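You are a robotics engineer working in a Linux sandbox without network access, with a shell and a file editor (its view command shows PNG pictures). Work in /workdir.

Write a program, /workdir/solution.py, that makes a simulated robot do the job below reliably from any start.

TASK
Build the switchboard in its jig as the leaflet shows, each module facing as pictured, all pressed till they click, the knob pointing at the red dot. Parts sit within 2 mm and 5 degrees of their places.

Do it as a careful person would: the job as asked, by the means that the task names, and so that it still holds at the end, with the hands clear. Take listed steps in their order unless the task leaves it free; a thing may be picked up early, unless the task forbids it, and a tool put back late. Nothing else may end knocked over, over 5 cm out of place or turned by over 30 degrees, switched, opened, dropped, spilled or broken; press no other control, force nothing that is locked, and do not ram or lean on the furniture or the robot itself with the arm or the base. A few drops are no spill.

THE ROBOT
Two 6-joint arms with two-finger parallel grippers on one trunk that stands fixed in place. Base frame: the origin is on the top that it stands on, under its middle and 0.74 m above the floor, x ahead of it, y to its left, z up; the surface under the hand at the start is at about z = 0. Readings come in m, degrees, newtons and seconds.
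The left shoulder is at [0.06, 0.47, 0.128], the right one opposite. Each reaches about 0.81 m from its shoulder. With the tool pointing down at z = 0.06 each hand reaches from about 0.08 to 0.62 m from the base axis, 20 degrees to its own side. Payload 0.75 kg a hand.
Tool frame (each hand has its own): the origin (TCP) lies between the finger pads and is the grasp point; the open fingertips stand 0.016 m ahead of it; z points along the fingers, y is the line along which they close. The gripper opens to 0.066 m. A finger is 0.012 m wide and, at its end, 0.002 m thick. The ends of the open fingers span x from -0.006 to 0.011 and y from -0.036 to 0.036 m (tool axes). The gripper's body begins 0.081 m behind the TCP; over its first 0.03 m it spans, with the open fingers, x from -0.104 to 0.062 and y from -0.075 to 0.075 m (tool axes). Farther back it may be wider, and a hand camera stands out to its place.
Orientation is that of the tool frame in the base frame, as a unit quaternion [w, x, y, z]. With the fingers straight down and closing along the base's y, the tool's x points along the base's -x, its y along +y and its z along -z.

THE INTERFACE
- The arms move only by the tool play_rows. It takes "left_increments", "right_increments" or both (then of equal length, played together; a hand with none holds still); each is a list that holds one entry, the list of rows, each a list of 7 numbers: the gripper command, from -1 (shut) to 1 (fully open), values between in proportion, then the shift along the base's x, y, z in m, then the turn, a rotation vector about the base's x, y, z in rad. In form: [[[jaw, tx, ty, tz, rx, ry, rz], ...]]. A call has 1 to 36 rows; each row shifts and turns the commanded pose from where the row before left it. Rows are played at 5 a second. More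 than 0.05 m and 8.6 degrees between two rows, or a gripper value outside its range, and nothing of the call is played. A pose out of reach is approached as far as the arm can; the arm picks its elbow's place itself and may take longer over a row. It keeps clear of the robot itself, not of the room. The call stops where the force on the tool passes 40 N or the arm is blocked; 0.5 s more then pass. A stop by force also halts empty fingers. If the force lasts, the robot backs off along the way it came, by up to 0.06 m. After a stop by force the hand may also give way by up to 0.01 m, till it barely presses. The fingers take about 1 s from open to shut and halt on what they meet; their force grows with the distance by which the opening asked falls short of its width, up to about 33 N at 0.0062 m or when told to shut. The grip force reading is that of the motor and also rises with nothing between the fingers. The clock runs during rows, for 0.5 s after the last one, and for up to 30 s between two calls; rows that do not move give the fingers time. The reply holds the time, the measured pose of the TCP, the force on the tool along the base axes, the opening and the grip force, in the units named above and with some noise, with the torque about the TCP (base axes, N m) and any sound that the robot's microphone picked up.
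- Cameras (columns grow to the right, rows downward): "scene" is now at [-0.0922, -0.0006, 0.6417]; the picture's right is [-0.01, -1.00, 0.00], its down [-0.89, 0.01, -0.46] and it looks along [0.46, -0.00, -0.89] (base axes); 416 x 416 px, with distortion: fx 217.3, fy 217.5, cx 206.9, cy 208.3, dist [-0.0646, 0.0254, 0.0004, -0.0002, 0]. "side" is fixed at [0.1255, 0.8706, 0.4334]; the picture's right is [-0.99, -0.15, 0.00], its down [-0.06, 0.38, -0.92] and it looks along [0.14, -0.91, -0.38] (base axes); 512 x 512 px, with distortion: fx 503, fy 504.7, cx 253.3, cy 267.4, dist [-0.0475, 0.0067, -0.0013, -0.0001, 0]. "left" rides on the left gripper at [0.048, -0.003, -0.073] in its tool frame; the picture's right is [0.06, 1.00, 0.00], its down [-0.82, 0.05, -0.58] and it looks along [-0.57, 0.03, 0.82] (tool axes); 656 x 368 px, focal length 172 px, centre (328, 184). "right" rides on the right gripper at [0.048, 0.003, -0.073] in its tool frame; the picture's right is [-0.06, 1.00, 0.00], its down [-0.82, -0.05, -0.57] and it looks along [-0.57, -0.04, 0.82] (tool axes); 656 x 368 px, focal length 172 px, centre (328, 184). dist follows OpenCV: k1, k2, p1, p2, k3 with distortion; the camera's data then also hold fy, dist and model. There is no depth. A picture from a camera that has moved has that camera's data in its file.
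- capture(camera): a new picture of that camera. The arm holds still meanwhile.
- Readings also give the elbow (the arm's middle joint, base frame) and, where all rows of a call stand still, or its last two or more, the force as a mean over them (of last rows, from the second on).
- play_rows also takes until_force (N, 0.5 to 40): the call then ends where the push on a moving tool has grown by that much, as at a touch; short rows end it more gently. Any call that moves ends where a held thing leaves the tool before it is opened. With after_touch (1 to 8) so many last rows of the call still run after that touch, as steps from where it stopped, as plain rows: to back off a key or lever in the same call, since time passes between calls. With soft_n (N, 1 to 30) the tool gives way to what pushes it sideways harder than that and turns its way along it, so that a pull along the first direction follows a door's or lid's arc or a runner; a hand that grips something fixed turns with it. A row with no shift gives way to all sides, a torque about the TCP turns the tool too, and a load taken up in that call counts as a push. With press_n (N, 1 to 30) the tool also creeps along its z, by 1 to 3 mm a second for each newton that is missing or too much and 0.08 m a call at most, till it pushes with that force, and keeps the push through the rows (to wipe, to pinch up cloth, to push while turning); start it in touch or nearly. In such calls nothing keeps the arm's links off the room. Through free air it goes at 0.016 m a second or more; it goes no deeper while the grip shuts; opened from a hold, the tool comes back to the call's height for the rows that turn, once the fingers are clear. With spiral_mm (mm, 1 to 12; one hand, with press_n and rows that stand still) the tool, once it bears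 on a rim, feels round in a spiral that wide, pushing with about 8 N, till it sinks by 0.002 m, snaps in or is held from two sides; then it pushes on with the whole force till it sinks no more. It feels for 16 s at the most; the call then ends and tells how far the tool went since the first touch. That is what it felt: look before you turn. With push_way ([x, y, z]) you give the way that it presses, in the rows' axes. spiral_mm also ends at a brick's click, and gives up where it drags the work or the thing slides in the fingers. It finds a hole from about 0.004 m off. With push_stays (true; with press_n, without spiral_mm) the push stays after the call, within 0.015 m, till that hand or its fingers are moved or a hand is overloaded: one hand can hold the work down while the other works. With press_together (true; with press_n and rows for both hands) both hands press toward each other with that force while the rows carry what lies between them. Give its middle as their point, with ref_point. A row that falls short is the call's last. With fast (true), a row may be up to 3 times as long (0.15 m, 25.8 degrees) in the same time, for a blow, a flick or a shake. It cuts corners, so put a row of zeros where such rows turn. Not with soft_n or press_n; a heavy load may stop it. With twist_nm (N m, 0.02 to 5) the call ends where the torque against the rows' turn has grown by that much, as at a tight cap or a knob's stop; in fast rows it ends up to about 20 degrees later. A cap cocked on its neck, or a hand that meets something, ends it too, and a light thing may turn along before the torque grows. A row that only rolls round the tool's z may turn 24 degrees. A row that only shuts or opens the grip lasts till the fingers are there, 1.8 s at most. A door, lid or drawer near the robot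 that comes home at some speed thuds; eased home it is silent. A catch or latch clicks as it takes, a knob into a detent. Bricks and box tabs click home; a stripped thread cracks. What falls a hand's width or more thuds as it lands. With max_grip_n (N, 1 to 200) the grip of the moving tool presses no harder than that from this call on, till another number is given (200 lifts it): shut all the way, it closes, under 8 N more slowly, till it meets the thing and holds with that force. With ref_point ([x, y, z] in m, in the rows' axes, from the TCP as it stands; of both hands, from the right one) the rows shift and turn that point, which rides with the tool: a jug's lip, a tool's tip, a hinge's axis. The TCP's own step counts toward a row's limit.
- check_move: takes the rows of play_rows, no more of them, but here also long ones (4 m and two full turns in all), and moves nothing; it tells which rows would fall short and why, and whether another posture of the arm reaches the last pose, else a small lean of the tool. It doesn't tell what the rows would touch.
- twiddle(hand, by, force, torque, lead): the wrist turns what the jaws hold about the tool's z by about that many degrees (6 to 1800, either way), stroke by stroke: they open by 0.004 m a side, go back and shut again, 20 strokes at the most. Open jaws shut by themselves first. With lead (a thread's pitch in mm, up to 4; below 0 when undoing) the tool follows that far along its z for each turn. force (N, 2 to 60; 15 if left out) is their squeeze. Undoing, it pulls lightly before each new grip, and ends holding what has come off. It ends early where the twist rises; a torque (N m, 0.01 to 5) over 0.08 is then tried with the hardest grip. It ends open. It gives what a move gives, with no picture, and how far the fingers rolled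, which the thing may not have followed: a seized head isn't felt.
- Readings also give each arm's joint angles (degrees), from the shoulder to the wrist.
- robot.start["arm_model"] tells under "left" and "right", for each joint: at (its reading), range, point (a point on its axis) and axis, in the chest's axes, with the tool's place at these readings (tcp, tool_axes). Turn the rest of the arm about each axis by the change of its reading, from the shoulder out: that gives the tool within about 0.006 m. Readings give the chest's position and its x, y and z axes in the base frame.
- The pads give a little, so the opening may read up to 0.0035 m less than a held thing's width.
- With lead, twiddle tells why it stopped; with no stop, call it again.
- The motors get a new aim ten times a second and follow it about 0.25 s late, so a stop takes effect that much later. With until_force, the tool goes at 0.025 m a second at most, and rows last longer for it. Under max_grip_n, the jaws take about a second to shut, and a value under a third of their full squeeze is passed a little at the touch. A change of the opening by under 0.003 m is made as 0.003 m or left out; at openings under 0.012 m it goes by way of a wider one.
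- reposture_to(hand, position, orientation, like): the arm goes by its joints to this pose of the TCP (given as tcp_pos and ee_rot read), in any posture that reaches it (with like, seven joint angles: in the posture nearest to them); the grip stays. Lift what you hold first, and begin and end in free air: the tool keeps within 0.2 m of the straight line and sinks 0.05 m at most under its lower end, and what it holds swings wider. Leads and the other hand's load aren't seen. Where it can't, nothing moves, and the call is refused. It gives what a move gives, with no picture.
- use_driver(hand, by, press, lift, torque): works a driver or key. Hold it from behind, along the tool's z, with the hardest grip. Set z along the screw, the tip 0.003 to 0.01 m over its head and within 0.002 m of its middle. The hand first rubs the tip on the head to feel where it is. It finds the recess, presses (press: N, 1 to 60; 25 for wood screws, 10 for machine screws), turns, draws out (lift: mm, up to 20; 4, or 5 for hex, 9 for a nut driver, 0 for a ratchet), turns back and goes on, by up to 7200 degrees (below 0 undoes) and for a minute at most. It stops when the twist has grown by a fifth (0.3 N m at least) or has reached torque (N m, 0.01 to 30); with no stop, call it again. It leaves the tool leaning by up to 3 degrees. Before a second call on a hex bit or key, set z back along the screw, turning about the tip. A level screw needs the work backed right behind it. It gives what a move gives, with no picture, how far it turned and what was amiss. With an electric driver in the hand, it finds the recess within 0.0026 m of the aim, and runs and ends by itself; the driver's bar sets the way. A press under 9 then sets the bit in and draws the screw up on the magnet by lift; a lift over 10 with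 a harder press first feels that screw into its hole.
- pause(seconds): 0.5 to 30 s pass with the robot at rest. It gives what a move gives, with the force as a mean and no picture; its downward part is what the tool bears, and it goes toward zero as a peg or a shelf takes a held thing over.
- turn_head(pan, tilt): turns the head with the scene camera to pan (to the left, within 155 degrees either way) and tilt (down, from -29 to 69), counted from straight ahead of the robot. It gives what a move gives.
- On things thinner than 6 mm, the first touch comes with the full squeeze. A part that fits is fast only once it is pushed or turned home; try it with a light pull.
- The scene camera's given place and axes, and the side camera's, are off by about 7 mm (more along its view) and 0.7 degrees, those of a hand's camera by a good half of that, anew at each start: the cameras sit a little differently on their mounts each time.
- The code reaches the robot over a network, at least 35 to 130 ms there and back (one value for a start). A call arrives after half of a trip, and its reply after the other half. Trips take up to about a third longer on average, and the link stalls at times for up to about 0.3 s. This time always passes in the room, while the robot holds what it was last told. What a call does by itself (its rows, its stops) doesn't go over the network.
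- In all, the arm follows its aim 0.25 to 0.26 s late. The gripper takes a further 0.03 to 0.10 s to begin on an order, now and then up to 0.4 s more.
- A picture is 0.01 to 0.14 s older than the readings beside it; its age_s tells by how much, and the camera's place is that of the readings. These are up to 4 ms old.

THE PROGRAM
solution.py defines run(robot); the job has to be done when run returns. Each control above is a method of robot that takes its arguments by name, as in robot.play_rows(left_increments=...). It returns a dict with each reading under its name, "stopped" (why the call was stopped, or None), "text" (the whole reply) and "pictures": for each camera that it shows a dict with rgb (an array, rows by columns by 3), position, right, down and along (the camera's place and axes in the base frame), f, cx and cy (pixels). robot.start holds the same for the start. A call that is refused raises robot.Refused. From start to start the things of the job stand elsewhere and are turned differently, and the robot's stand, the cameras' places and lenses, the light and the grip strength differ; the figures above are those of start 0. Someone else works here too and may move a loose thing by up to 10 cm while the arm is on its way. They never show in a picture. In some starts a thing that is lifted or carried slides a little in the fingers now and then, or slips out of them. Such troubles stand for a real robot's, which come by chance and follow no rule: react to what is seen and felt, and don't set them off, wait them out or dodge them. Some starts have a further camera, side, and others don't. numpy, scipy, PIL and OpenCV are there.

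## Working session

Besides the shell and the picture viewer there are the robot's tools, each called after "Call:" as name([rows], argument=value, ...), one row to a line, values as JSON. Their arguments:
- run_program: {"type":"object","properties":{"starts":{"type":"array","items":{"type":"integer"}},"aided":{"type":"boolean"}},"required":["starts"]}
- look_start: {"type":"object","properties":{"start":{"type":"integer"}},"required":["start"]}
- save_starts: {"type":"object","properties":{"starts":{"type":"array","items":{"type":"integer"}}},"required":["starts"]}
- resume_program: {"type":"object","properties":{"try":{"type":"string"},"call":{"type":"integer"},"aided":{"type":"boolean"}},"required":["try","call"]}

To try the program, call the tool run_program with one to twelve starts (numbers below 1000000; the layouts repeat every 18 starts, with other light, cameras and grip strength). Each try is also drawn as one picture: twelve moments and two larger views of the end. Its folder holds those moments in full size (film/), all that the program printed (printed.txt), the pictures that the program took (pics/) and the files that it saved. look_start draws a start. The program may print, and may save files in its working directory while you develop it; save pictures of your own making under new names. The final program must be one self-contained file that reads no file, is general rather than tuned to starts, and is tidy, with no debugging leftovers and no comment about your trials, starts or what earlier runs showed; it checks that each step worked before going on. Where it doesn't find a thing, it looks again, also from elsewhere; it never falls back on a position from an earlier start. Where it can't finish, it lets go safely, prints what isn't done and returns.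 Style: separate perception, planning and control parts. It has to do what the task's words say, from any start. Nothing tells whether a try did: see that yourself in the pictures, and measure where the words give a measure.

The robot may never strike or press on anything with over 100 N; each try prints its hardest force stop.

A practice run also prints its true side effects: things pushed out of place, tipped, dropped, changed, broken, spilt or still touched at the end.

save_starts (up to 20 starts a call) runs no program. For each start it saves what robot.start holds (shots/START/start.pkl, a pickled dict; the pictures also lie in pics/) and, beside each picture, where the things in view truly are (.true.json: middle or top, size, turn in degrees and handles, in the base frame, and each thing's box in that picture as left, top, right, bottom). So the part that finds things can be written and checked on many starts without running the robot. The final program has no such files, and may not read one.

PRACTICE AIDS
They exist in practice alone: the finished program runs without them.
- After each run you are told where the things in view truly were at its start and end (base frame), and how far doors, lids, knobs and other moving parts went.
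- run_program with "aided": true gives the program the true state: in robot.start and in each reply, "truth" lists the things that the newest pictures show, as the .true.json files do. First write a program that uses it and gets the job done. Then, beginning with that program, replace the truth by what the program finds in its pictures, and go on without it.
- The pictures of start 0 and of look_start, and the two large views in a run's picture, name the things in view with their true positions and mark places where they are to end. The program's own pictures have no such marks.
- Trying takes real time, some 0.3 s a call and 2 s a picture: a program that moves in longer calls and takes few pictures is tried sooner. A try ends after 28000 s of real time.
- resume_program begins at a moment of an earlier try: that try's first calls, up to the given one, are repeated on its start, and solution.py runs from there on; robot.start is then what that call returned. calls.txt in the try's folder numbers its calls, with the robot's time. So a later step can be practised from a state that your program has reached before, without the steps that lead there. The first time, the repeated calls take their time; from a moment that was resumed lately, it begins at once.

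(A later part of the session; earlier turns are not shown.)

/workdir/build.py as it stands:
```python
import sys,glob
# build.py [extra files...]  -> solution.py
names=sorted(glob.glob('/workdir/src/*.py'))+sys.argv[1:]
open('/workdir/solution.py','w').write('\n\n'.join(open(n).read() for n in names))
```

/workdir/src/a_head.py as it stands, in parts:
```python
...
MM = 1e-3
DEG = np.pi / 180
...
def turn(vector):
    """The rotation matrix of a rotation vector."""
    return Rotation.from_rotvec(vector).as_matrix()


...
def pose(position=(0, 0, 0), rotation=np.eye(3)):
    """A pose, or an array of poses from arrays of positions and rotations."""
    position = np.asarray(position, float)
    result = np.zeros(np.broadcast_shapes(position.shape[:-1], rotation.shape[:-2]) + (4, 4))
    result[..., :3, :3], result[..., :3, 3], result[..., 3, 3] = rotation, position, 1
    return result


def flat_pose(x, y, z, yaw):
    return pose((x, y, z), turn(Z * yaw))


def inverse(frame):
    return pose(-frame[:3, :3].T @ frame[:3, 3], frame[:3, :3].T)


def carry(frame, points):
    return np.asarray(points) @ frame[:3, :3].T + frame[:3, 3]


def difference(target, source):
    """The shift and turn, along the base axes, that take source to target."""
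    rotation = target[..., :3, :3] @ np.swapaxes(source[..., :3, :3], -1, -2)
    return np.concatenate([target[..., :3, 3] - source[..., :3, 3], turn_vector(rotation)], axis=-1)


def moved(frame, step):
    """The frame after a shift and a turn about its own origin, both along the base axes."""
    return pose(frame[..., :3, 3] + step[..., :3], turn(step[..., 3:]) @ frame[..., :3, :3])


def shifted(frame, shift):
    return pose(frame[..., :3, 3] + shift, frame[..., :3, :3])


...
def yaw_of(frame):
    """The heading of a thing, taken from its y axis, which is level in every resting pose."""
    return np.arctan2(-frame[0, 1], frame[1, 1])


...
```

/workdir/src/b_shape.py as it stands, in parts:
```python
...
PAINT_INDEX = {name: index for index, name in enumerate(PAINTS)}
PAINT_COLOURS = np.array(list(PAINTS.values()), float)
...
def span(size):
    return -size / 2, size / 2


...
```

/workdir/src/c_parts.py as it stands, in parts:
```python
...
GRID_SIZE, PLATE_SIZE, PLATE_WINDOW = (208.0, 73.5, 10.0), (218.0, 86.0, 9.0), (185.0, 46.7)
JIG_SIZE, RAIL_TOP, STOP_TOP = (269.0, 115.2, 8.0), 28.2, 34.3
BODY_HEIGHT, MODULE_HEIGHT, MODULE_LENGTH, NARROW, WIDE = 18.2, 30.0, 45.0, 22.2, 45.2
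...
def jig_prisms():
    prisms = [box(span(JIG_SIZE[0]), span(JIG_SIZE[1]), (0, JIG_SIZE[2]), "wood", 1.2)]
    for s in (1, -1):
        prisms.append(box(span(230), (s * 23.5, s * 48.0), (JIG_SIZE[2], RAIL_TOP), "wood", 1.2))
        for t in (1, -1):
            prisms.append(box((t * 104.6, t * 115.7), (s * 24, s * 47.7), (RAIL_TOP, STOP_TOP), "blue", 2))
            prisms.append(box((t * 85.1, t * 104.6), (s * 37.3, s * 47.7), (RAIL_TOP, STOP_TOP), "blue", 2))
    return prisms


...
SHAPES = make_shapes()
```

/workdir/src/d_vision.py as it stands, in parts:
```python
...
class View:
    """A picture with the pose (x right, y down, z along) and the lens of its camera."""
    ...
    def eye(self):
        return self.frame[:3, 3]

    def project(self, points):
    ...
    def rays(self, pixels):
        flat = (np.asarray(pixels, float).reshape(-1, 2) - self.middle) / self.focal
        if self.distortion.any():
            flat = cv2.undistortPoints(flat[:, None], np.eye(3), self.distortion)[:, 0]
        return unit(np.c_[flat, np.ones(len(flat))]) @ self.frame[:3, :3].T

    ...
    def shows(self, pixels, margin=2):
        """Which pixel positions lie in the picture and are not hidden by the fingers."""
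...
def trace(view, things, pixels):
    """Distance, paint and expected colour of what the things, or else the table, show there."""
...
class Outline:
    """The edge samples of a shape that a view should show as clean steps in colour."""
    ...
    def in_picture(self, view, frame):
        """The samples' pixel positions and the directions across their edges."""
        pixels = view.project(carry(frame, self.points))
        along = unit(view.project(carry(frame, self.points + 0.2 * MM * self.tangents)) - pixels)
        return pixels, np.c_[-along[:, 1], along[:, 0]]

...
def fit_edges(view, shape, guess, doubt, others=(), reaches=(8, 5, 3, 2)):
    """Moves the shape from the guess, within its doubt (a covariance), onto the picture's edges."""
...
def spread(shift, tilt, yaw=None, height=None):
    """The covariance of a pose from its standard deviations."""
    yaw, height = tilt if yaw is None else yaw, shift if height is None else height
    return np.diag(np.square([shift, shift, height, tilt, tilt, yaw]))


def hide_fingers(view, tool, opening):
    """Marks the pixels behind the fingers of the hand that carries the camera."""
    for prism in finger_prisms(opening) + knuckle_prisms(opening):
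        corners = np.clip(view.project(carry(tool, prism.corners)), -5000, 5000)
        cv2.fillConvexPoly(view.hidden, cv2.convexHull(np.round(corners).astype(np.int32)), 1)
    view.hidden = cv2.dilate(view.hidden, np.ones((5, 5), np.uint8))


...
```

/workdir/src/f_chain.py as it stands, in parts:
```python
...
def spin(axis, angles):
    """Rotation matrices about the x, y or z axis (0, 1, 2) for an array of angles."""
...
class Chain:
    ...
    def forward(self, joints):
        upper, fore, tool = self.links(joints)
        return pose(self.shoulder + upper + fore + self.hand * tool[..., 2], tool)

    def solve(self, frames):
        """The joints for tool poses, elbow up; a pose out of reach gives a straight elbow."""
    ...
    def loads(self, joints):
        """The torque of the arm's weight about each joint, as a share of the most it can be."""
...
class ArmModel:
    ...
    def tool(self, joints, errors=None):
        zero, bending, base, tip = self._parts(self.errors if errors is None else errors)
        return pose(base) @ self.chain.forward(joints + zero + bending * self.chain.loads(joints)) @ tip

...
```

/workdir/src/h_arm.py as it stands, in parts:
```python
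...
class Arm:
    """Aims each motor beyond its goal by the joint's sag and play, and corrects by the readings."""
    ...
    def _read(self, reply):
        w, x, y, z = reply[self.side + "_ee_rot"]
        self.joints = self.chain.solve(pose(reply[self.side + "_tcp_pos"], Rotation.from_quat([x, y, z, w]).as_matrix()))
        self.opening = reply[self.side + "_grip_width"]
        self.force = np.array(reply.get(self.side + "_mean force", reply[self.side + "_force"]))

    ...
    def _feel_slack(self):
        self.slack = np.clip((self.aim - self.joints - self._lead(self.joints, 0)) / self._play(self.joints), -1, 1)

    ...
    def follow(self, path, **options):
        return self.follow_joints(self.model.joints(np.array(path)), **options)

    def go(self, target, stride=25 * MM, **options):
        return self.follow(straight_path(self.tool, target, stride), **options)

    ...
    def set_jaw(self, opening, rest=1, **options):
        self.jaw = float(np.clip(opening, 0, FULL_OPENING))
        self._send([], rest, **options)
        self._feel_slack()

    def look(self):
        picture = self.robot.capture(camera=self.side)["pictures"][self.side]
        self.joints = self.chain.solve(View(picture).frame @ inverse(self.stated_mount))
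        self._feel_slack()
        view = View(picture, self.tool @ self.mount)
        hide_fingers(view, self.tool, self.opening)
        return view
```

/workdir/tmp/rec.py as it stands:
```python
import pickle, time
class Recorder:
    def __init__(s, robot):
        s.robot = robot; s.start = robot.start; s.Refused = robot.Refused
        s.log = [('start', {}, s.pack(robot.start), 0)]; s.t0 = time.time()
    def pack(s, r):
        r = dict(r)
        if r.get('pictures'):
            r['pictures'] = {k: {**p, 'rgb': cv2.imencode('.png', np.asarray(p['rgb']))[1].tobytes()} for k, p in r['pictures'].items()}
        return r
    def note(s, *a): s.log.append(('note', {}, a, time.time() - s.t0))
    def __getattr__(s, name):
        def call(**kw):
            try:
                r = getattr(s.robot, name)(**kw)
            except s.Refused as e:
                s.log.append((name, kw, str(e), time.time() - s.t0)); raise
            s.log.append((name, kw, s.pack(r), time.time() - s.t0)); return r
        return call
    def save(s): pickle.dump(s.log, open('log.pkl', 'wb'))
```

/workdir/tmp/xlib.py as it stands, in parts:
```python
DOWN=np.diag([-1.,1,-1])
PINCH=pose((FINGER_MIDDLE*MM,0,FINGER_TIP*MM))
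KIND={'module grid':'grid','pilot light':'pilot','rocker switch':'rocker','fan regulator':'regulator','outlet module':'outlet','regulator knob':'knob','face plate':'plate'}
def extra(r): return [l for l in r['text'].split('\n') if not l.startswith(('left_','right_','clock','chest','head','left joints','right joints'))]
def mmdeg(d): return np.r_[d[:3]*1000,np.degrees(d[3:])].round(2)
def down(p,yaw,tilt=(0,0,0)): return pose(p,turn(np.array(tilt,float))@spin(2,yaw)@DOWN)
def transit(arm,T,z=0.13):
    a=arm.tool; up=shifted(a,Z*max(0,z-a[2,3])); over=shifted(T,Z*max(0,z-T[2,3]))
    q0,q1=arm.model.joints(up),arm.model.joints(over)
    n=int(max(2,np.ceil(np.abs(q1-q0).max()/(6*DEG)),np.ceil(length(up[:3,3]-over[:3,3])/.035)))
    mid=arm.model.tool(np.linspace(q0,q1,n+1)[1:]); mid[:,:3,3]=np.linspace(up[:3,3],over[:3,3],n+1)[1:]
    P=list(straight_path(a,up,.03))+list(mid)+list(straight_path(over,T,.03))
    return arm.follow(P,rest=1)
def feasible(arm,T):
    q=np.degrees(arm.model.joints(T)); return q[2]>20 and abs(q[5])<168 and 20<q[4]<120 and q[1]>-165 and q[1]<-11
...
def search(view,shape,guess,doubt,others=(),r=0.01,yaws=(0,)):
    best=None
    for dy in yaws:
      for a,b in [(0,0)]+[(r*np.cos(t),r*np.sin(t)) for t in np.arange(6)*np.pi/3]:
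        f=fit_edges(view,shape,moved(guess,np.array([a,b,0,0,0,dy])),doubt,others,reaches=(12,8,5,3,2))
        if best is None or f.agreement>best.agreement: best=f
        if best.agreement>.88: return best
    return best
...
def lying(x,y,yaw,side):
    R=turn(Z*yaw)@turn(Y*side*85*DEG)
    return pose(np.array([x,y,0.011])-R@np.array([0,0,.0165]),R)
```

```bash
cd /workdir; cat > tmp/dv.py <<'E'
import pickle,numpy as np,sys,glob,cv2
_g={}
for _n in sorted(glob.glob('/workdir/src/*.py'))+['/workdir/tmp/rec.py','/workdir/tmp/xlib.py']: exec(compile(open(_n).read(),_n,'exec'),_g)
globals().update(_g)
np.set_printoptions(precision=2,suppress=True,linewidth=200,sign=' ')
def read_pose(r, side):
    w,x,y,z = r[side+'_ee_rot']; return pose(r[side+'_tcp_pos'], Rotation.from_quat([x,y,z,w]).as_matrix())
def unpack(r):
    r=dict(r)
    if r.get('pictures'): r['pictures']={k:{**p,'rgb':cv2.imdecode(np.frombuffer(p['rgb'],np.uint8),1)} for k,p in r['pictures'].items()}
    return r
def load(run): return pickle.load(open(f'/workdir/runs/{run}/log.pkl','rb'))
def sheet(ims,cols,out='/workdir/tmp/a.png'):
    h=max(i.shape[0] for i in ims); w=max(i.shape[1] for i in ims)
    ims=[cv2.copyMakeBorder(np.ascontiguousarray(i),0,h-i.shape[0],0,w-i.shape[1],0) for i in ims]
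    while len(ims)%cols: ims.append(np.zeros_like(ims[0]))
    cv2.imwrite(out,np.vstack([np.hstack(ims[i:i+cols]) for i in range(0,len(ims),cols)]))
def draw(view,things,sc=2,gamma=0.6):
    im=cv2.resize((255*(view.rgb/255)**gamma).astype(np.uint8),None,fx=sc,fy=sc,interpolation=cv2.INTER_CUBIC)
    for i,(sh,fr) in enumerate(things):
        o=Outline(view,sh,fr,[t for j,t in enumerate(things) if j!=i])
        if len(o)==0: continue
        px,_=o.in_picture(view,fr); off,cl=o.search(view,fr,2)
        for u,a,c in zip(px,off,cl):
            cv2.circle(im,tuple(np.round(((u+.5)*sc-.5)*8).astype(int)),8,(255,255,0) if abs(a)<.9 and c>.35 else (255,0,0),-1,cv2.LINE_AA,3)
    return im[:,:,::-1]
E
cat > tmp/t8.py <<'E'
import sys; sys.path.insert(0,'/workdir/tmp')
from dv import *
L=load(sys.argv[1]); side=sys.argv[2]; st=unpack(L[0][2])
class Rb: start=st
a=Arm(Rb,side); C=a.chain.forward(a.aim); q=a.joints; aim=a.aim
out=[]
for n,kw,r,t in L:
    if n=='play_rows' and side+'_increments' in kw:
        rows=np.array(kw[side+'_increments'][0])
        for row in rows: C=moved(C,row[1:])
        a2=a.chain.solve(C); q2=a.chain.solve(read_pose(r,side))
        out.append(f"{len(rows):2d} {r['clock']:6.1f} daim {np.degrees(a2-aim).round(2)} dq {np.degrees(q2-q).round(2)} lag {np.degrees(a2-q2-a.SAG*a.chain.loads(q2)).round(2)}"); aim,q=a2,q2
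    if n=='capture' and kw['camera']==side:
        q2=a.chain.solve(View(unpack(r)['pictures'][side]).frame@inverse(a.stated_mount)); out.append(f"capture dq {np.degrees(q2-q).round(2)}"); q=q2
print('\n'.join(out[int(sys.argv[3]):int(sys.argv[4])]))
E
python3 tmp/t8.py 010_start0 left -26 -3
```

```text
capture dq [ 0.06 -0.07  0.04  0.17  0.17 -0.05]
35  114.3 daim [  -3.43   50.33  -85.78   -1.05   33.98 -179.27] dq [  -3.27   51.78  -88.2    -1.5    35.88 -178.82] lag [-0.18 -1.08  1.49  0.13 -0.97 -0.3 ]
capture dq [-0.01  0.17 -0.3  -0.03  0.23  0.01]
 7  116.5 daim [-0.04 -0.37  5.36  0.57 -5.24 -0.38] dq [-0.14  0.09  5.19  0.79 -5.02 -0.35] lag [-0.07 -1.71  1.96 -0.06 -1.43 -0.34]
 2  117.6 daim [ 0.14 -0.12 -0.8  -0.56  0.35  0.29] dq [ 0.01 -0.09  0.07 -0.47 -0.1   0.04] lag [ 0.06 -1.74  1.09 -0.14 -0.98 -0.09]
 2  118.7 daim [ 0.16 -0.1  -0.17  0.45  0.13  0.07] dq [ 0.13  0.01 -0.11  0.41  0.12  0.11] lag [ 0.09 -1.85  1.03 -0.11 -0.97 -0.12]
 2  119.7 daim [-0.14 -0.11 -0.17 -0.72  0.08  0.01] dq [ 0.02 -0.12  0.24 -0.69 -0.37 -0.06] lag [-0.07 -1.84  0.63 -0.14 -0.51 -0.06]
capture dq [-0.   -0.05  0.08 -0.05 -0.09  0.03]
 3  121.1 daim [-0.24 -0.53  1.92  0.84 -1.5  -0.35] dq [-0.09 -0.21  1.25  0.43 -0.8  -0.1 ] lag [-0.22 -2.11  1.21  0.32 -1.11 -0.35]
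 2  122.3 daim [-0.   -0.08 -0.75  0.08 -0.19  0.15] dq [-0.13 -0.07 -0.7   0.43 -0.29 -0.16] lag [-0.09 -2.12  1.16 -0.03 -1.01 -0.04]
 2  123.3 daim [ 0.29  0.51  0.75 -0.44  0.86  0.26] dq [ 0.15 -0.05  1.14 -0.21  0.1   0.03] lag [ 0.04 -1.56  0.77 -0.26 -0.27  0.19]
 2  124.4 daim [-0.16 -0.43 -0.9  -0.12 -0.59  0.15] dq [-0.05 -0.07 -0.68 -0.38 -0.1   0.24] lag [-0.07 -1.92  0.55 -0.   -0.75  0.1 ]
capture dq [ 0.02  0.02 -0.05 -0.06  0.04  0.04]
 3  125.8 daim [-0.11 -0.32  1.03  0.71 -0.12 -0.43] dq [-0.03 -0.2   0.46  0.48 -0.26  0.02] lag [-0.17 -2.06  1.17  0.29 -0.65 -0.39]
 2  126.8 daim [-0.01  0.04  0.01 -0.18  0.45 -0.17] dq [-0.06 -0.14  0.47  0.04  0.18  0.04] lag [-0.12 -1.88  0.71  0.06 -0.39 -0.6 ]
 2  127.8 daim [ 0.14 -0.03 -0.5   0.05 -0.76 -0.26] dq [ 0.01 -0.05 -0.91 -0.02  0.05 -0.53] lag [ 0.01 -1.86  1.12  0.13 -1.19 -0.34]
 2  128.8 daim [ 0.03  1.53  0.7   0.11  0.44  0.56] dq [-0.02  0.05  0.29  0.14  0.11  0.19] lag [ 0.06 -0.38  1.53  0.1  -0.87  0.03]
 7  130.8 daim [ 0.13  0.93  0.73 -0.42 -1.25  0.11] dq [ 0.16  0.15  1.01 -0.15 -1.21  0.1 ] lag [ 0.03  0.4   1.24 -0.17 -0.9   0.03]
 5  132.5 daim [-0.23  0.31  0.32 -0.   -0.49  0.  ] dq [-0.06  0.31  0.29 -0.13 -0.38  0.04] lag [-0.13  0.41  1.27 -0.03 -1.02 -0.  ]
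 4  133.9 daim [ 0.   -0.07  0.47  0.3  -0.49 -0.17] dq [-0.02 -0.05  0.23  0.04 -0.34 -0.04] lag [-0.11  0.39  1.5   0.22 -1.16 -0.13]
 5  135.5 daim [ 0.    0.25  0.37 -0.   -0.48  0.03] dq [ 0.03 -0.07  0.13 -0.06 -0.16  0.14] lag [-0.14  0.7   1.75  0.29 -1.48 -0.24]
capture dq [-0.03  0.12 -0.16  0.05  0.12 -0.06]
 1  136.7 daim [ 0.  0.  0.  0.  0.  0.] dq [ 0.    0.01  1.06  0.18 -1.02 -0.06] lag [-0.11  0.57  0.84  0.06 -0.58 -0.12]
```

```bash
cd /workdir; cat > tmp/t9.py <<'E'
import sys; sys.path.insert(0,'/workdir/tmp')
from dv import *
L=load('010_start0'); P=[unpack(r)['pictures'][kw['camera']] for n,kw,r,t in L if n=='capture']
ims=[(255*(P[i]['rgb'][:250,130:530][::-1,::-1,::-1]/255)**.6).astype(np.uint8) for i in (-7,-6,-5,-2,-1,5)]
sheet(ims,3)
E
python3 tmp/t9.py
```

```text
(no output)
```

View /workdir/tmp/a.png

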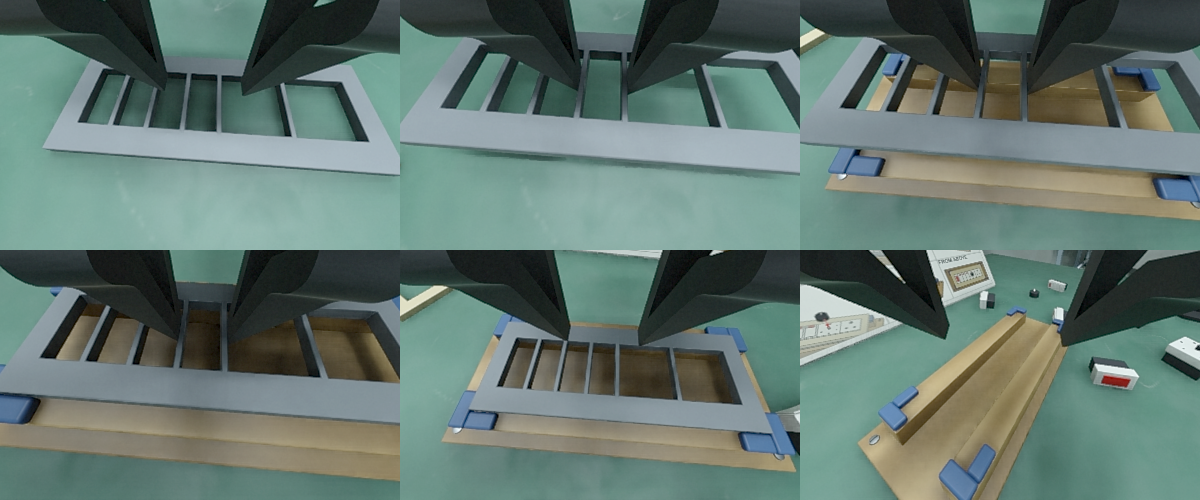

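```bash
cd /workdir; python3 - <<'E'
s=open('src/c_parts.py').read()
s=s.replace("JIG_SIZE, RAIL_TOP, STOP_TOP = (269.0, 115.2, 8.0), 28.2, 34.3","JIG_SIZE, RAIL_TOP, STOP_TOP = (269.0, 115.2, 10.5), 30.0, 36.8")
s=s.replace('span(JIG_SIZE[1]), (0, JIG_SIZE[2])','span(JIG_SIZE[1]), (2.5, JIG_SIZE[2])').replace('(JIG_SIZE[2], RAIL_TOP), "wood"','(JIG_SIZE[2], RAIL_TOP + 0.7), "wood"').replace('(RAIL_TOP, STOP_TOP)','(RAIL_TOP + 0.7, STOP_TOP)')
open('src/c_parts.py','w').write(s)
E
cat > tmp/rec.py <<'E'
import pickle, time
class Recorder:
    def __init__(s, robot, replay=None, upto=0):
        s.robot = robot; s.Refused = robot.Refused; s.t0 = time.time(); s.old = []
        if replay:
            L = [e for e in pickle.load(open(f'/workdir/runs/{replay}/log.pkl', 'rb')) if e[0] != 'note']
            s.start = s.unpack(L[0][2]); s.old = L[1:upto + 1]
        else: s.start = robot.start
        s.log = [('start', {}, s.pack(s.start), 0)]
    def pack(s, r):
        r = dict(r)
        if r.get('pictures'):
            r['pictures'] = {k: {**p, 'rgb': cv2.imencode('.png', np.asarray(p['rgb']))[1].tobytes()} for k, p in r['pictures'].items()}
        return r
    def unpack(s, r):
        r = dict(r)
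        if r.get('pictures'): r['pictures'] = {k: {**p, 'rgb': cv2.imdecode(np.frombuffer(p['rgb'], np.uint8), 1)} for k, p in r['pictures'].items()}
        return r
    def note(s, *a): s.log.append(('note', {}, a, time.time() - s.t0))
    def __getattr__(s, name):
        def call(**kw):
            if s.old:
                e = s.old.pop(0); assert e[0] == name, ('replay differs', len(s.log), e[0], name); s.log.append(e)
                if isinstance(e[2], str): raise s.Refused(e[2])
                return s.unpack(e[2])
            try:
                r = getattr(s.robot, name)(**kw)
            except s.Refused as e:
                s.log.append((name, kw, str(e), time.time() - s.t0)); raise
            s.log.append((name, kw, s.pack(r), time.time() - s.t0)); return r
        return call
    def save(s): pickle.dump(s.log, open('log.pkl', 'wb'))
E
cat >> tmp/xlib.py <<'E'
def restore(robot,run,upto,zfix=0):
    """arms in the state after call upto of an earlier run, with its calibration"""
    R=Recorder(robot,run,upto); old=R.old; R.old=[]; R.log+=old
    jig,S=pickle.load(open(f'/workdir/runs/010_start0/state.pkl','rb')); arms={}
    for s in S:
        a=arms[s]=Arm(R,s); a.mount,a.model.errors=S[s][:2]; a.model.errors[12]+=.0025
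        C=a.chain.forward(a.aim)
        for n,kw,r,t in old:
            if n=='play_rows':
                for row in kw.get(s+'_increments',[[]])[0]: C=moved(C,np.array(row[1:])); a.jaw=(row[0]+1)*.033
                a._read(r)
        a.aim=a.chain.solve(C); a._feel_slack(); a.park=down(a.chain.shoulder*[1,1,0]+[.25,0,.25],0)
    return R,arms,jig
def tilted(size,corner,inset,depth,share,rise=5*MM):
    """pose of a part's bottom in the slot frame, a corner low"""
    half=np.array([*size,0])/2*[*corner,0]
    Rm=turn(share*rise*np.array([-corner[1]/size[1],corner[0]/size[0],0]))
    return pose(half+np.array([*corner,0])*(.55*MM-inset)-Z*depth-Rm@half,Rm)
E
cat > tmp/e4.py <<'E'
def run(robot):
    np.set_printoptions(suppress=True,linewidth=200)
    R,arms,jig=restore(robot,'010_start0',72)
    try:
        a=arms['right']; g=flat_pose(.192,-.292,0,153*DEG); S=SHAPES['outlet']
        grid=jig@pose((0,0,.030)); slot=pose((.069,0,.010))
        G=[pose((0,0,21*MM),spin(2,k*np.pi)@DOWN)@inverse(PINCH) for k in (0,1)]
        G=[x for x in G if feasible(a,g@x) and feasible(a,grid@slot@x)][0]
        transit(a,shifted(g@G,Z*.07),.1)
        for h in (.03,.012):
            v=a.look(); f=search(v,S,g,spread(6*MM,1*DEG,3*DEG,3*MM),r=.005); print('part',round(f.agreement,2),mmdeg(difference(f.frame,g))); g=f.frame
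            a.go(shifted(g@G,Z*h),rest=2)
        a.go(g@G,stride=.004,rest=2); print('at grasp',mmdeg(difference(a.tool,g@G)),a.force)
        a.set_jaw(0); print('grip',a.opening,extra(a.reply))
        a.go(shifted(a.tool,Z*.04),stride=.01,rest=2)
        v=a.look(); f=fit_edges(v,S,a.tool@inverse(G),spread(3*MM,3*DEG)); held=inverse(a.tool)@f.frame
        print('held',f.agreement,mmdeg(difference(f.frame,a.tool@inverse(G))))
        transit(a,shifted(grid@slot,Z*.025)@inverse(held),.11)
        def see():
            nonlocal held,grid
            v=a.look(); f=fit_edges(v,S,a.tool@held,spread(1*MM,1*DEG),[(SHAPES['grid'],grid),(SHAPES['jig'],jig)],reaches=(4,3,2)); held=inverse(a.tool)@f.frame
            fj=fit_edges(v,SHAPES['grid'],grid,spread(2*MM,.7*DEG),[(S,f.frame),(SHAPES['jig'],jig)],reaches=(6,4,2)); d=mmdeg(difference(fj.frame,grid)); grid=fj.frame
            print('  see',round(f.agreement,2),round(fj.agreement,2),d)
        def rel(): return mmdeg(difference(inverse(grid@slot)@a.tool@held,np.eye(4)))
        def to(P,**kw): a.go(grid@slot@P@inverse(held),**kw)
        see()
        for off in [(0,0),(1.3,0),(0,1.3),(-1,-1)]:
            O=pose((off[0]*MM,off[1]*MM,0))
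            to(O@pose((0,0,.012)),stride=.005,rest=1); see(); to(O@pose((0,0,.003)),stride=.002,rest=1); print('plain',off,rel())
            to(O@pose((0,0,-.005)),stride=.0015,rest=2,free=False); print('   ->',rel(),a.force,extra(a.reply))
            a.go(shifted(a.tool,Z*.028),stride=.005)
        size=(42.2*MM,41.3*MM); c=(1,1)
        for off in [(0,0),(1,1),(-1,-1),(1,-1)]:
            O=pose((off[0]*MM,off[1]*MM,0))
            to(O@tilted(size,c,1.2*MM,-.010,1),stride=.005,rest=1); see(); 
            to(O@tilted(size,c,1.2*MM,.0025,1),stride=.002,rest=1,free=False); print('tilt',off,mmdeg(difference(inverse(grid@slot)@a.tool@held,O@tilted(size,c,1.2*MM,.0025,1))),a.force)
            P=[tilted(size,c,i*MM,d*MM,s) for i,d,s in ((0,2.5,1),(-1,2.5,1),(-2,2.5,1),(-2,3,1),(-2,4,.85),(-2,5,.7),(-2,6,.55),(-2,7,.4),(-1.5,7.5,.2),(-1,8,0),(0,8,0))]
            a.follow([grid@slot@O@p@inverse(held) for p in P],rest=2,free=False); print('   ->',rel(),a.force,extra(a.reply))
            if off!=(1,-1): a.go(shifted(a.tool,Z*.028),stride=.005)
        for d in (12,15,17,19,21,23,25):
            to(pose((0,0,-d*MM)),stride=.002,rest=2,free=False); print('push',d,rel(),a.force,extra(a.reply))
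        see(); a.set_jaw(.056); a.go(shifted(a.tool,Z*.06),stride=.015,rest=2); a.look()
        transit(a,a.park)
    finally: R.save()
E
python3 build.py tmp/rec.py tmp/xlib.py tmp/e4.py; tail -2 runs/010_start0/calls.txt
```

```text
71 138.8 s capture
72 143.2 s play_rows
```

Call:
resume_program(try="010_start0", call=72)

```text
start 0: the program ran to its end; ended at 255 s after 64 calls; force stops 0; side effects: none; picture: runs/011_start0/film.png
truly, at the start (base frame, m): module grid middle [0.228, 0.243, 0.005], turned 94.0 degrees; pilot light middle [0.222, -0.102, 0.011], turned -67.0 degrees; rocker switch middle [0.31, -0.195, 0.011], turned -166.0 degrees; rocker switch middle [0.371, -0.369, 0.011], turned -105.0 degrees; rocker switch middle [0.471, -0.175, 0.011], turned -147.0 degrees; fan regulator middle [0.13, -0.191, 0.019], turned 57.0 degrees; outlet module middle [0.192, -0.292, 0.015], turned 153.0 degrees; regulator knob middle [0.404, -0.283, 0.007], turned -153.0 degrees; face plate middle [0.48, 0.301, 0.005], turned -120.0 degrees; switchboard leaflet middle [0.633, -0.078, 0.133], turned -95.0 degrees
truly, at the end (base frame, m): module grid middle [0.338, -0.03, 0.035], turned -90.0 degrees; pilot light middle [0.222, -0.102, 0.011], turned -67.0 degrees; rocker switch middle [0.31, -0.195, 0.011], turned -166.0 degrees; rocker switch middle [0.371, -0.369, 0.011], turned -105.0 degrees; rocker switch middle [0.471, -0.175, 0.011], turned -147.0 degrees; fan regulator middle [0.13, -0.191, 0.019], turned 57.0 degrees; outlet module middle [0.338, -0.099, 0.037], turned -90.0 degrees; regulator knob middle [0.404, -0.283, 0.007], turned -153.0 degrees; face plate middle [0.48, 0.301, 0.005], turned -120.0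 degrees
part 0.96 [-0.72 -3.37 -1.24  0.12 -0.31  0.13]
part 0.96 [ 0.03  0.01  0.24  0.29  0.18 -0.17]
at grasp [ 0.9  -0.8  -1.51  0.03 -0.24  0.12] [0.77 0.53 2.53]
grip 0.0439 []
held 0.8917748917748918 [ 0.37 -0.21  1.88  0.03  0.64  0.04]
  see 0.92 0.98 [-0.27 -0.38 -0.55 -0.05  0.15  0.06]
  see 0.86 0.96 [ 0.09 -0.12 -0.14 -0.17 -0.09 -0.01]
plain (0, 0) [ 1.21  1.11  2.15 -0.04 -0.26  0.48]
   -> [-0.31  0.55 -1.77 -0.05  0.07 -0.01] [ 2.78  0.39 10.11] []
  see 0.88 0.88 [-0.24  0.48  0.21  0.01  0.05 -0.07]
plain (1.3, 0) [-0.05  0.93  2.64 -0.07 -0.07  0.  ]
   -> [ 1.    0.75 -4.89  0.09  0.1   0.01] [3.68 1.56 2.74] []
  see 0.86 0.89 [-0.14 -0.01 -0.3  -0.05 -0.01  0.13]
plain (0, 1.3) [0.04 3.   3.49 0.25 0.02 0.03]
   -> [ 0.44  0.97 -4.51  0.01  0.1   0.04] [1.82 1.29 2.82] []
  see 0.85 0.88 [-0.27  0.07  0.13  0.05 -0.06  0.03]
plain (-1, -1) [-1.5  -0.22  2.98 -0.02  0.24  0.19]
   -> [-0.41  0.89 -1.54  0.38 -0.16  0.36] [ 1.27 -1.65 12.33] []
  see 0.96 0.87 [ 0.06  0.26 -0.17  0.24  0.1  -0.08]
tilt (0, 0) [ 0.6   0.82 -0.42 -0.22 -0.05  0.09] [1.5 1.5 2. ]
   -> [ 1.93  1.25 -8.8  -0.02  0.01  0.14] [-2.26 -3.65 -0.23] []
  see 0.97 0.88 [ 0.14 -0.88  0.2   0.15  0.08 -0.08]
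tilt (1, 1) [ 0.33  1.15 -1.13  0.21  0.17  0.41] [1.9 3.2 3.6]
   -> [ 1.14  2.32 -7.92  0.21  0.22 -0.06] [-2.77 -2.85  0.4 ] []
  see 0.95 0.86 [-0.34 -0.14 -0.1   0.11  0.04  0.06]
tilt (-1, -1) [-0.18  1.01 -1.31  0.16 -0.08 -0.3 ] [1.4 1.8 2.2]
   -> [  0.82   1.86 -10.56   0.37  -0.02  -0.21] [-2.96 -5.9  -1.09] []
  see 0.98 0.86 [ 0.18  0.11  0.12  0.08  0.01 -0.05]
tilt (1, -1) [ 0.14 -0.39 -2.1  -0.14  0.13 -0.15] [-0.2 -0.2  3.5]
   -> [ 0.37  1.9  -7.8   0.17  0.59  0.19] [ 0.45 -0.23  1.89] []
push 12 [  0.43   2.19 -13.38   0.08   0.19  -0.13] [ 0.27 -0.77  1.75] []
push 15 [  0.58   1.93 -16.08   0.16   0.11   0.04] [ 1.16 -0.1   3.19] []
push 17 [  0.58   1.94 -16.27   0.16   0.11   0.04] [3.28 1.77 6.42] []
push 19 [  0.07   2.04 -16.43   0.31   0.28  -0.12] [ 1.63 -0.94  8.9 ] []
push 21 [ -0.33   2.34 -16.98   0.47   0.44  -0.12] [ 2.2  -0.83 15.79] []
push 23 [ -0.32   2.54 -17.34   0.48   0.6    0.04] [ 0.87 -2.54 13.99] ['heard: snap']
push 25 [ -0.52   2.73 -17.49   0.64   0.76   0.2 ] [-0.13 -4.04 17.97] []
  see 0.99 0.81 [ 0.68  0.66  0.1  -0.58 -0.14  0.04]
```

```bash
cd /workdir; cat > tmp/t10.py <<'E'
import sys; sys.path.insert(0,'/workdir/tmp')
from dv import *
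import json
ims=[]
def circ(im,v,c,r,z,col,sc):
    t=np.linspace(0,6.3,40); p=v.project(np.c_[c[0]+r*np.cos(t),c[1]+r*np.sin(t),z+0*t]); cv2.polylines(im,[((p+.5)*sc).astype(np.int32)],False,col,1)
for s,cam,sc in ((0,'side',1.3),(7,'scene',1.6)):
    st=pickle.load(open(f'shots/{s}/start.pkl','rb')); v=View(st['pictures'][cam])
    im=cv2.resize((255*(v.rgb[:,:,::-1]/255)**.55).astype(np.uint8),None,fx=sc,fy=sc,interpolation=cv2.INTER_CUBIC)
    for c in ((.06,-.47),(.06,.47)):
        if cam=='side' and c[1]>0: continue
        circ(im,v,c,.10,.0,(0,255,255),sc); circ(im,v,c,.10,.02,(0,255,255),sc); circ(im,v,c,.06,.08,(0,0,255),sc); circ(im,v,c,.06,.16,(0,0,255),sc)
    circ(im,v,(0,0),.05,0,(0,255,255),sc); circ(im,v,(0,0),.05,.04,(0,255,255),sc)
    for z in (.1,.2,.3): circ(im,v,v.eye[:2]*0+np.array(st['pictures']['scene']['position'][:2])*z/.64,.025,z,(0,0,255),sc)
    for f in glob.glob(f'shots/{s}/pics/*scene.true.json'):
        t=[t for t in json.load(open(f))['things'] if 'leaf' in t['name']][0]; F=flat_pose(*t['centre'][:2],0,t['yaw']*DEG)
        for top in (0.0,.03):
            p=v.project(carry(F,np.array([[-.21,-.0965,0],[.21,-.0965,0],[.21,top,.265],[-.21,top,.265]]))); cv2.polylines(im,[((p+.5)*sc).astype(np.int32)],True,(255,0,255),1)
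    ims.append(im)
sheet(ims,2)
E
python3 tmp/t10.py
```

```text
(no output)
```

View /workdir/tmp/a.png

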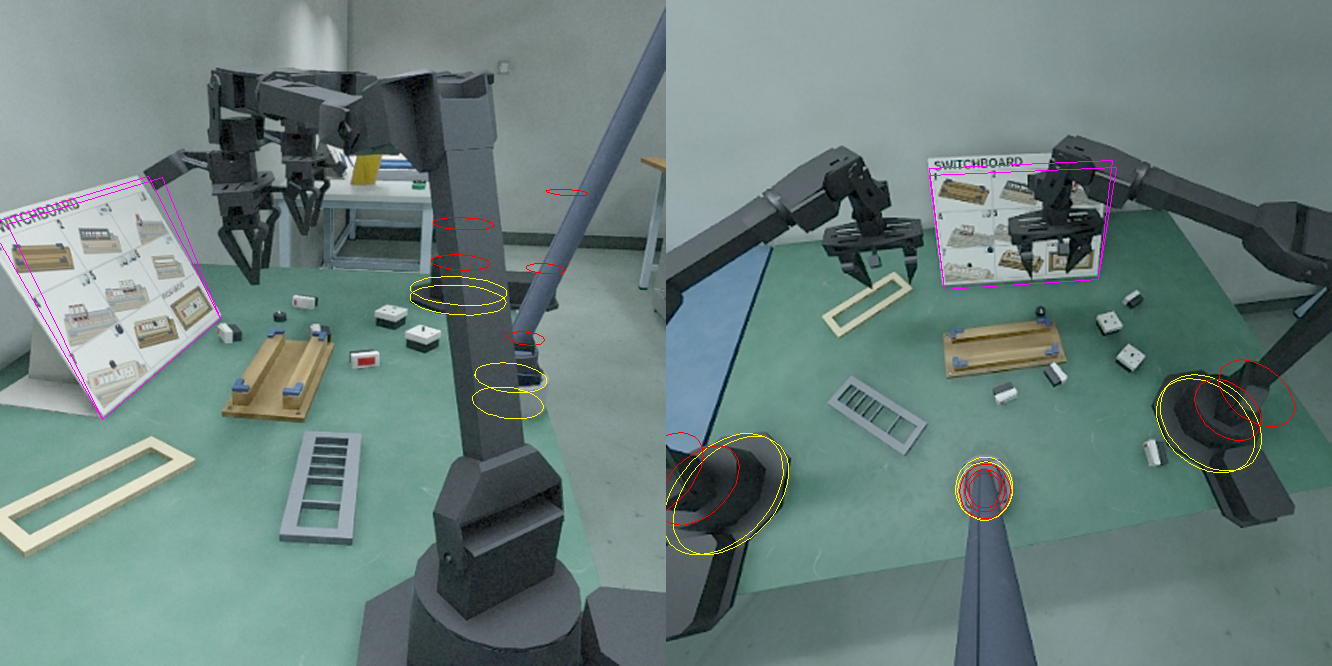

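```bash
cd /workdir; cat > tmp/c1.py <<'E'
import sys; sys.path.insert(0,'/workdir/tmp')
from dv import *
import json
def truths(s):
    T={}
    for f in sorted(glob.glob(f'/workdir/shots/{s}/pics/*.true.json')):
        for t in json.load(open(f))['things']: T[(t['name'],tuple(t['centre']))]=t
    return list(T.values())
def guesses(t):
    x,y,z=t['centre']; yaw=t['yaw']*DEG
    if t['tilt']>40: return [lying(x,y,yaw+k*np.pi,sd) for sd in (1,-1) for k in (0,)]
    return [flat_pose(x,y,0,yaw)]
if __name__=='__main__':
    ims=[]
    for s in range(18):
        st=pickle.load(open(f'shots/{s}/start.pkl','rb'))
        ims.append(st['pictures']['scene']['rgb'][70:400:,20:396,::-1])
    sheet([cv2.resize(i,None,fx=.68,fy=.68,interpolation=cv2.INTER_AREA) for i in ims],6)
E
python3 tmp/c1.py
```

```text
(no output)
```

View /workdir/tmp/a.png

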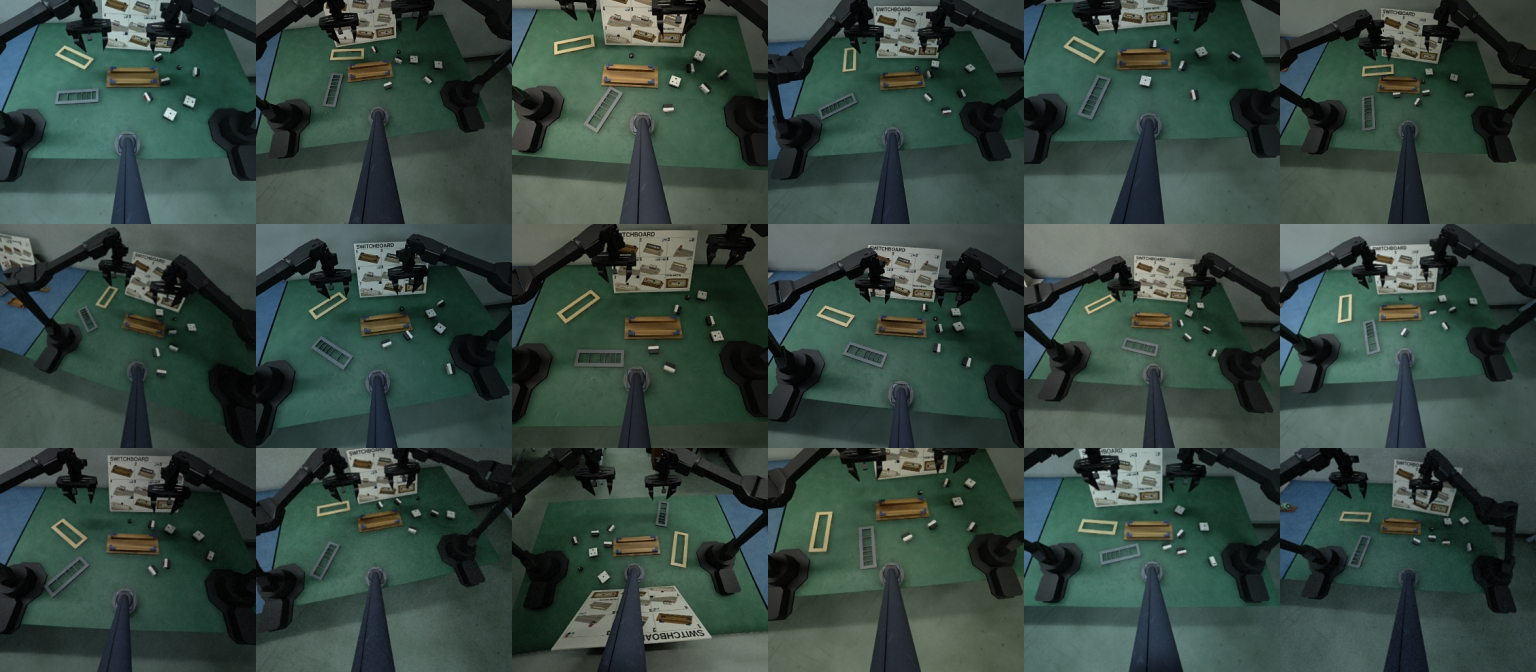

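```bash
cd /workdir; cat > tmp/c2.py <<'E'
import sys; sys.path.insert(0,'/workdir/tmp')
from c1 import *
def tints(v):
    img=np.log(cv2.GaussianBlur(v.rgb,(0,0),0.6)+8); lum=img.mean(2); ch=img[...,[0,2]]-img[...,[1]]
    green=-(2*ch[...,0]+ch[...,1])/3
    return lum,ch,green
out=[]
for s in range(18):
    st=pickle.load(open(f'shots/{s}/start.pkl','rb')); TT=[t for t in truths(s) if t['name'] in KIND]
    # jig from wood colour in the scene picture
    v=View(st['pictures']['scene']); lum,ch,green=tints(v)
    vv,uu=np.nonzero((ch[...,0]>0.05)&(ch[...,1]<-.25)); r=v.rays(np.c_[uu,vv]); P=v.eye+r*((.02-v.eye[2])/r[:,2:]); P=P[(P[:,0]>.1)&(P[:,0]<.45)&(abs(P[:,1])<.25)]
    jig=flat_pose(*np.median(P,0)[:2],0,-np.pi/2); f=search(v,SHAPES['jig'],jig,spread(15*MM,1*DEG,8*DEG,4*MM),r=.015,yaws=(0,.12,-.12)); jig=f.frame; print(s,'jig',round(f.agreement,2),jig[:3,3].round(3),np.degrees(yaw_of(jig)).round(1),end=' ')
    for cam in ('scene','left','right'):
        v=View(st['pictures'][cam]); things=[]
        if cam!='scene': hide_fingers(v,read_pose(st,cam),.066)
        for k,G in [('jig',[jig])]+[(KIND[t['name']],guesses(t)) for t in TT]:
            if not v.shows(v.project(G[0][None,:3,3]))[0]: continue
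            f=max((search(v,SHAPES[k],g,spread(15*MM,2*DEG,4*DEG,3*MM),r=.012) for g in G),key=lambda f:f.agreement)
            if f.agreement>.75 and f.count>15: things.append((SHAPES[k],f.frame))
        print(cam,len(things),end=' ')
        out.append((s,cam,[( [k for k in SHAPES if SHAPES[k] is sh][0],fr) for sh,fr in things]))
    print()
pickle.dump(out,open('tmp/fits.pkl','wb'))
E
time python3 tmp/c2.py
```

```text
0 jig 0.95 [ 0.34 -0.03 -0.  ] -90.2 scene 10 left 4 right 5 
1 jig 0.97 [ 0.3   0.02  0.01] -89.7 scene 10 left 4 right 6 
2 jig 0.98 [ 0.24  0.07  0.  ] -89.6 scene 10 left 2 right 4 
3 jig 0.94 [ 0.33 -0.09  0.  ] -90.3 scene 10 left 3 right 5 
4 jig 0.96 [ 0.34  0.03 -0.  ] -89.9 scene 10 left 2 right 6 
5 jig 0.96 [ 0.29  0.07 -0.  ] -90.4 scene 10 left 1 right 6 
6 jig 0.91 [ 0.29  0.01  0.  ] -90.2 scene 9 left 6 right 5 
7 jig 0.97 [ 0.29 -0.08  0.01] -89.6 scene 10 left 2 right 6 
8 jig 0.96 [ 0.23 -0.07 -0.01] -89.6 scene 9 left 3 right 4 
9 jig 0.97 [ 0.34  0.01 -0.01] -89.6 scene 10 left 5 right 7 
10 jig 0.96 [ 0.33  0.02 -0.  ] -89.4 scene 9 left 1 right 5 
11 jig 0.97 [ 0.29  0.02  0.  ] -90.1 scene 9 left 3 right 6 
12 jig 0.97 [ 0.28 -0.02  0.  ] -90.9 scene 10 left 5 right 5 
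13 jig 0.92 [ 0.34 -0.07  0.  ] -89.3 scene 10 left 2 right 6 
14 jig 0.96 [ 0.16 -0.01 -0.  ] -89.9 scene 10 left 4 right 3 
15 jig 0.95 [ 0.34 -0.08  0.  ] -90.6 scene 10 left 3 right 4 
16 jig 0.96 [ 0.26  0.02  0.  ] -89.5 scene 10 left 4 right 5 
17 jig 0.94 [ 0.34  0.08  0.  ] -90.0 scene 9 left 3 right 3 
real	1m5.358s
user	1m25.252s
sys	0m1.573s
```

```bash
cd /workdir; cat > tmp/c3.py <<'E'
import sys; sys.path.insert(0,'/workdir/tmp')
from c1 import *
def tints(v):
    img=np.log(cv2.GaussianBlur(v.rgb,(0,0),0.6)+8); lum=img.mean(2); ch=img[...,[0,2]]-img[...,[1]]
    H,W=lum.shape; px=np.stack(np.meshgrid(np.arange(W),np.arange(H)),-1).reshape(-1,2)
    r=v.rays(px); P=(v.eye+r*(-v.eye[2]/np.minimum(r[:,2:],-1e-3))).reshape(H,W,3)
    zone=(P[...,0]>0)&(P[...,0]<.45)&(abs(P[...,1])<.4)&(v.hidden==0)
    green=-(2*ch[...,0]+ch[...,1])/3
    g=zone&(green>np.percentile(green[zone],40)); c0=np.median(ch[g],0); l0=np.median(lum[g])
    tab=((np.linalg.norm(ch-c0,axis=2)<.2)&(abs(lum-l0)<.8)&(v.hidden==0)).astype(np.float32)
    bl=lambda x: cv2.GaussianBlur(x,(0,0),15)
    loc=(bl(tab*lum)+.02*l0)/(bl(tab)+.02)
    return np.dstack([ch-c0,lum-loc]),zone,c0,l0,px
D={}
for s,cam,things in pickle.load(open('tmp/fits.pkl','rb')):
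    st=pickle.load(open(f'shots/{s}/start.pkl','rb')); v=View(st['pictures'][cam])
    if cam!='scene': hide_fingers(v,read_pose(st,cam),.066)
    F,zone,c0,l0,px=tints(v)
    dist,paint,col=trace(v,[(SHAPES[k],f) for k,f in things],px); paint=paint.reshape(zone.shape); sh=(col[:,0]/PAINT_COLOURS[paint.ravel(),0]).reshape(zone.shape)
    if s<18 and cam!='left': print(s,cam,c0.round(2),round(float(np.exp(l0))),end=' | ')
    for name,i in PAINT_INDEX.items():
      for top in (True,False):
        m=cv2.erode(((paint==i)&((sh>.85)==top)).astype(np.uint8),np.ones((2,2) if cam=='scene' else (3,3),np.uint8))>0
        m&=v.hidden==0
        if name=='table': m&=zone
        if m.sum()>=3: D.setdefault((name,top,cam=='scene'),[]).append((np.median(F[m],0),(np.percentile(F[m],80,axis=0)-np.percentile(F[m],20,axis=0))/1.7))
print()
for k,x in sorted(D.items()):
    x=np.array(x); print(k,len(x),'mean',np.median(x[:,0],0),'between',(np.percentile(x[:,0],90,axis=0)-np.percentile(x[:,0],10,axis=0))/2.56,'within',np.median(x[:,1],0))
E
time python3 tmp/c3.py
```

```text
0 scene [-0.53 -0.11] 89 | 0 right [-0.53 -0.1 ] 68 | 1 scene [-0.44 -0.2 ] 64 | 1 right [-0.41 -0.14] 94 | 2 scene [-0.37 -0.25] 79 | 2 right [-0.37 -0.2 ] 82 | 3 scene [-0.5  -0.15] 69 | 3 right [-0.48 -0.18] 70 | 4 scene [-0.51 -0.14] 71 | 4 right [-0.45 -0.15] 85 | 5 scene [-0.47 -0.23] 58 | 5 right [-0.44 -0.19] 79 | 6 scene [-0.54 -0.2 ] 52 | 6 right [-0.47 -0.2 ] 71 | 7 scene [-0.55 -0.13] 68 | 7 right [-0.43 -0.19] 73 | 8 scene [-0.44 -0.29] 55 | 8 right [-0.39 -0.23] 94 | 9 scene [-0.46 -0.15] 69 | 9 right [-0.44 -0.16] 70 | 10 scene [-0.39 -0.2 ] 79 | 10 right [-0.37 -0.18] 91 | 11 scene [-0.46 -0.15] 85 | 11 right [-0.44 -0.15] 84 | 12 scene [-0.46 -0.15] 59 | 12 right [-0.49 -0.11] 78 | 13 scene [-0.47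 -0.17] 75 | 13 right [-0.47 -0.17] 74 | 14 scene [-0.43 -0.22] 63 | 14 right [-0.49 -0.19] 85 | 15 scene [-0.37 -0.25] 77 | 15 right [-0.35 -0.24] 81 | 16 scene [-0.54 -0.15] 74 | 16 right [-0.47 -0.18] 85 | 17 scene [-0.57 -0.13] 58 | 17 right [-0.55 -0.14] 63 | 
('blue', False, False) 29 mean [ 0.42  0.32 -0.98] between [ 0.08  0.13  0.33] within [ 0.16  0.21  0.22]
('blue', False, True) 1 mean [ 0.5   0.12 -0.03] between [ 0.  0.  0.] within [ 0.06  0.09  0.05]
('blue', True, False) 30 mean [ 0.12  0.51  0.1 ] between [ 0.06  0.03  0.04] within [ 0.09  0.06  0.12]
('blue', True, True) 18 mean [ 0.3   0.38 -0.01] between [ 0.05  0.04  0.09] within [ 0.1   0.09  0.17]
('cream', False, False) 5 mean [ 0.36 -0.24 -0.68] between [ 0.04  0.05  0.09] within [ 0.07  0.05  0.14]
('cream', False, True) 11 mean [ 0.25 -0.17 -0.26] between [ 0.03  0.02  0.12] within [ 0.04  0.03  0.08]
('cream', True, False) 9 mean [ 0.47 -0.06  0.72] between [ 0.05  0.04  0.05] within [ 0.    0.02  0.03]
('cream', True, True) 18 mean [ 0.5  -0.06  0.73] between [ 0.03  0.02  0.05] within [ 0.01  0.01  0.06]
('dark', False, False) 33 mean [ 0.24  0.08 -1.32] between [ 0.11  0.06  0.12] within [ 0.13  0.07  0.11]
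('dark', False, True) 18 mean [ 0.03 -0.01 -0.92] between [ 0.08  0.03  0.2 ] within [ 0.12  0.05  0.25]
('dark', True, False) 33 mean [ 0.35  0.19 -0.4 ] between [ 0.03  0.02  0.17] within [ 0.03  0.03  0.11]
('dark', True, True) 18 mean [ 0.33  0.16 -0.41] between [ 0.04  0.02  0.1 ] within [ 0.09  0.04  0.22]
('grey', False, False) 4 mean [ 0.05  0.14 -1.31] between [ 0.08  0.03  0.17] within [ 0.11  0.06  0.2 ]
('grey', False, True) 9 mean [ 0.1   0.09 -0.59] between [ 0.03  0.03  0.1 ] within [ 0.04  0.02  0.12]
('grey', True, False) 4 mean [ 0.35  0.21  0.41] between [ 0.03  0.02  0.01] within [ 0.01  0.01  0.06]
('grey', True, True) 18 mean [ 0.37  0.2   0.33] between [ 0.03  0.01  0.03] within [ 0.01  0.01  0.06]
('red', False, False) 5 mean [ 1.62  0.01 -0.79] between [ 0.34  0.03  0.2 ] within [ 0.13  0.04  0.08]
('red', False, True) 3 mean [ 0.82  0.05 -0.37] between [ 0.13  0.01  0.1 ] within [ 0.05  0.01  0.06]
('red', True, False) 1 mean [ 1.74  0.14 -0.03] between [ 0.  0.  0.] within [ 0.21  0.02  0.17]
('table', True, False) 36 mean [ 0.03  0.01  0.01] between [ 0.02  0.01  0.01] within [ 0.11  0.04  0.05]
('table', True, True) 18 mean [ 0.03  0.01  0.02] between [ 0.01  0.    0.  ] within [ 0.1   0.04  0.07]
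('white', False, False) 30 mean [ 0.35  0.1   0.6 ] between [ 0.04  0.02  0.12] within [ 0.01  0.01  0.07]
('white', False, True) 18 mean [ 0.35  0.11  0.44] between [ 0.04  0.02  0.15] within [ 0.05  0.02  0.24]
('white', True, False) 31 mean [ 0.39  0.14  1.1 ] between [ 0.04  0.02  0.1 ] within [ 0.01  0.01  0.06]
('white', True, True) 18 mean [ 0.42  0.14  1.08] between [ 0.03  0.01  0.06] within [ 0.01  0.01  0.1 ]
('wood', False, False) 21 mean [ 0.71 -0.57 -0.5 ] between [ 0.03  0.09  0.27] within [ 0.03  0.08  0.21]
('wood', False, True) 18 mean [ 0.75 -0.55 -0.52] between [ 0.04  0.07  0.14] within [ 0.06  0.16  0.23]
('wood', True, False) 30 mean [ 0.6  -0.17  0.31] between [ 0.05  0.07  0.09] within [ 0.02  0.07  0.16]
('wood', True, True) 18 mean [ 0.66 -0.27  0.18] between [ 0.03  0.04  0.08] within [ 0.04  0.07  0.2 ]
real	0m8.998s
user	0m16.193s
sys	0m0.733s
```

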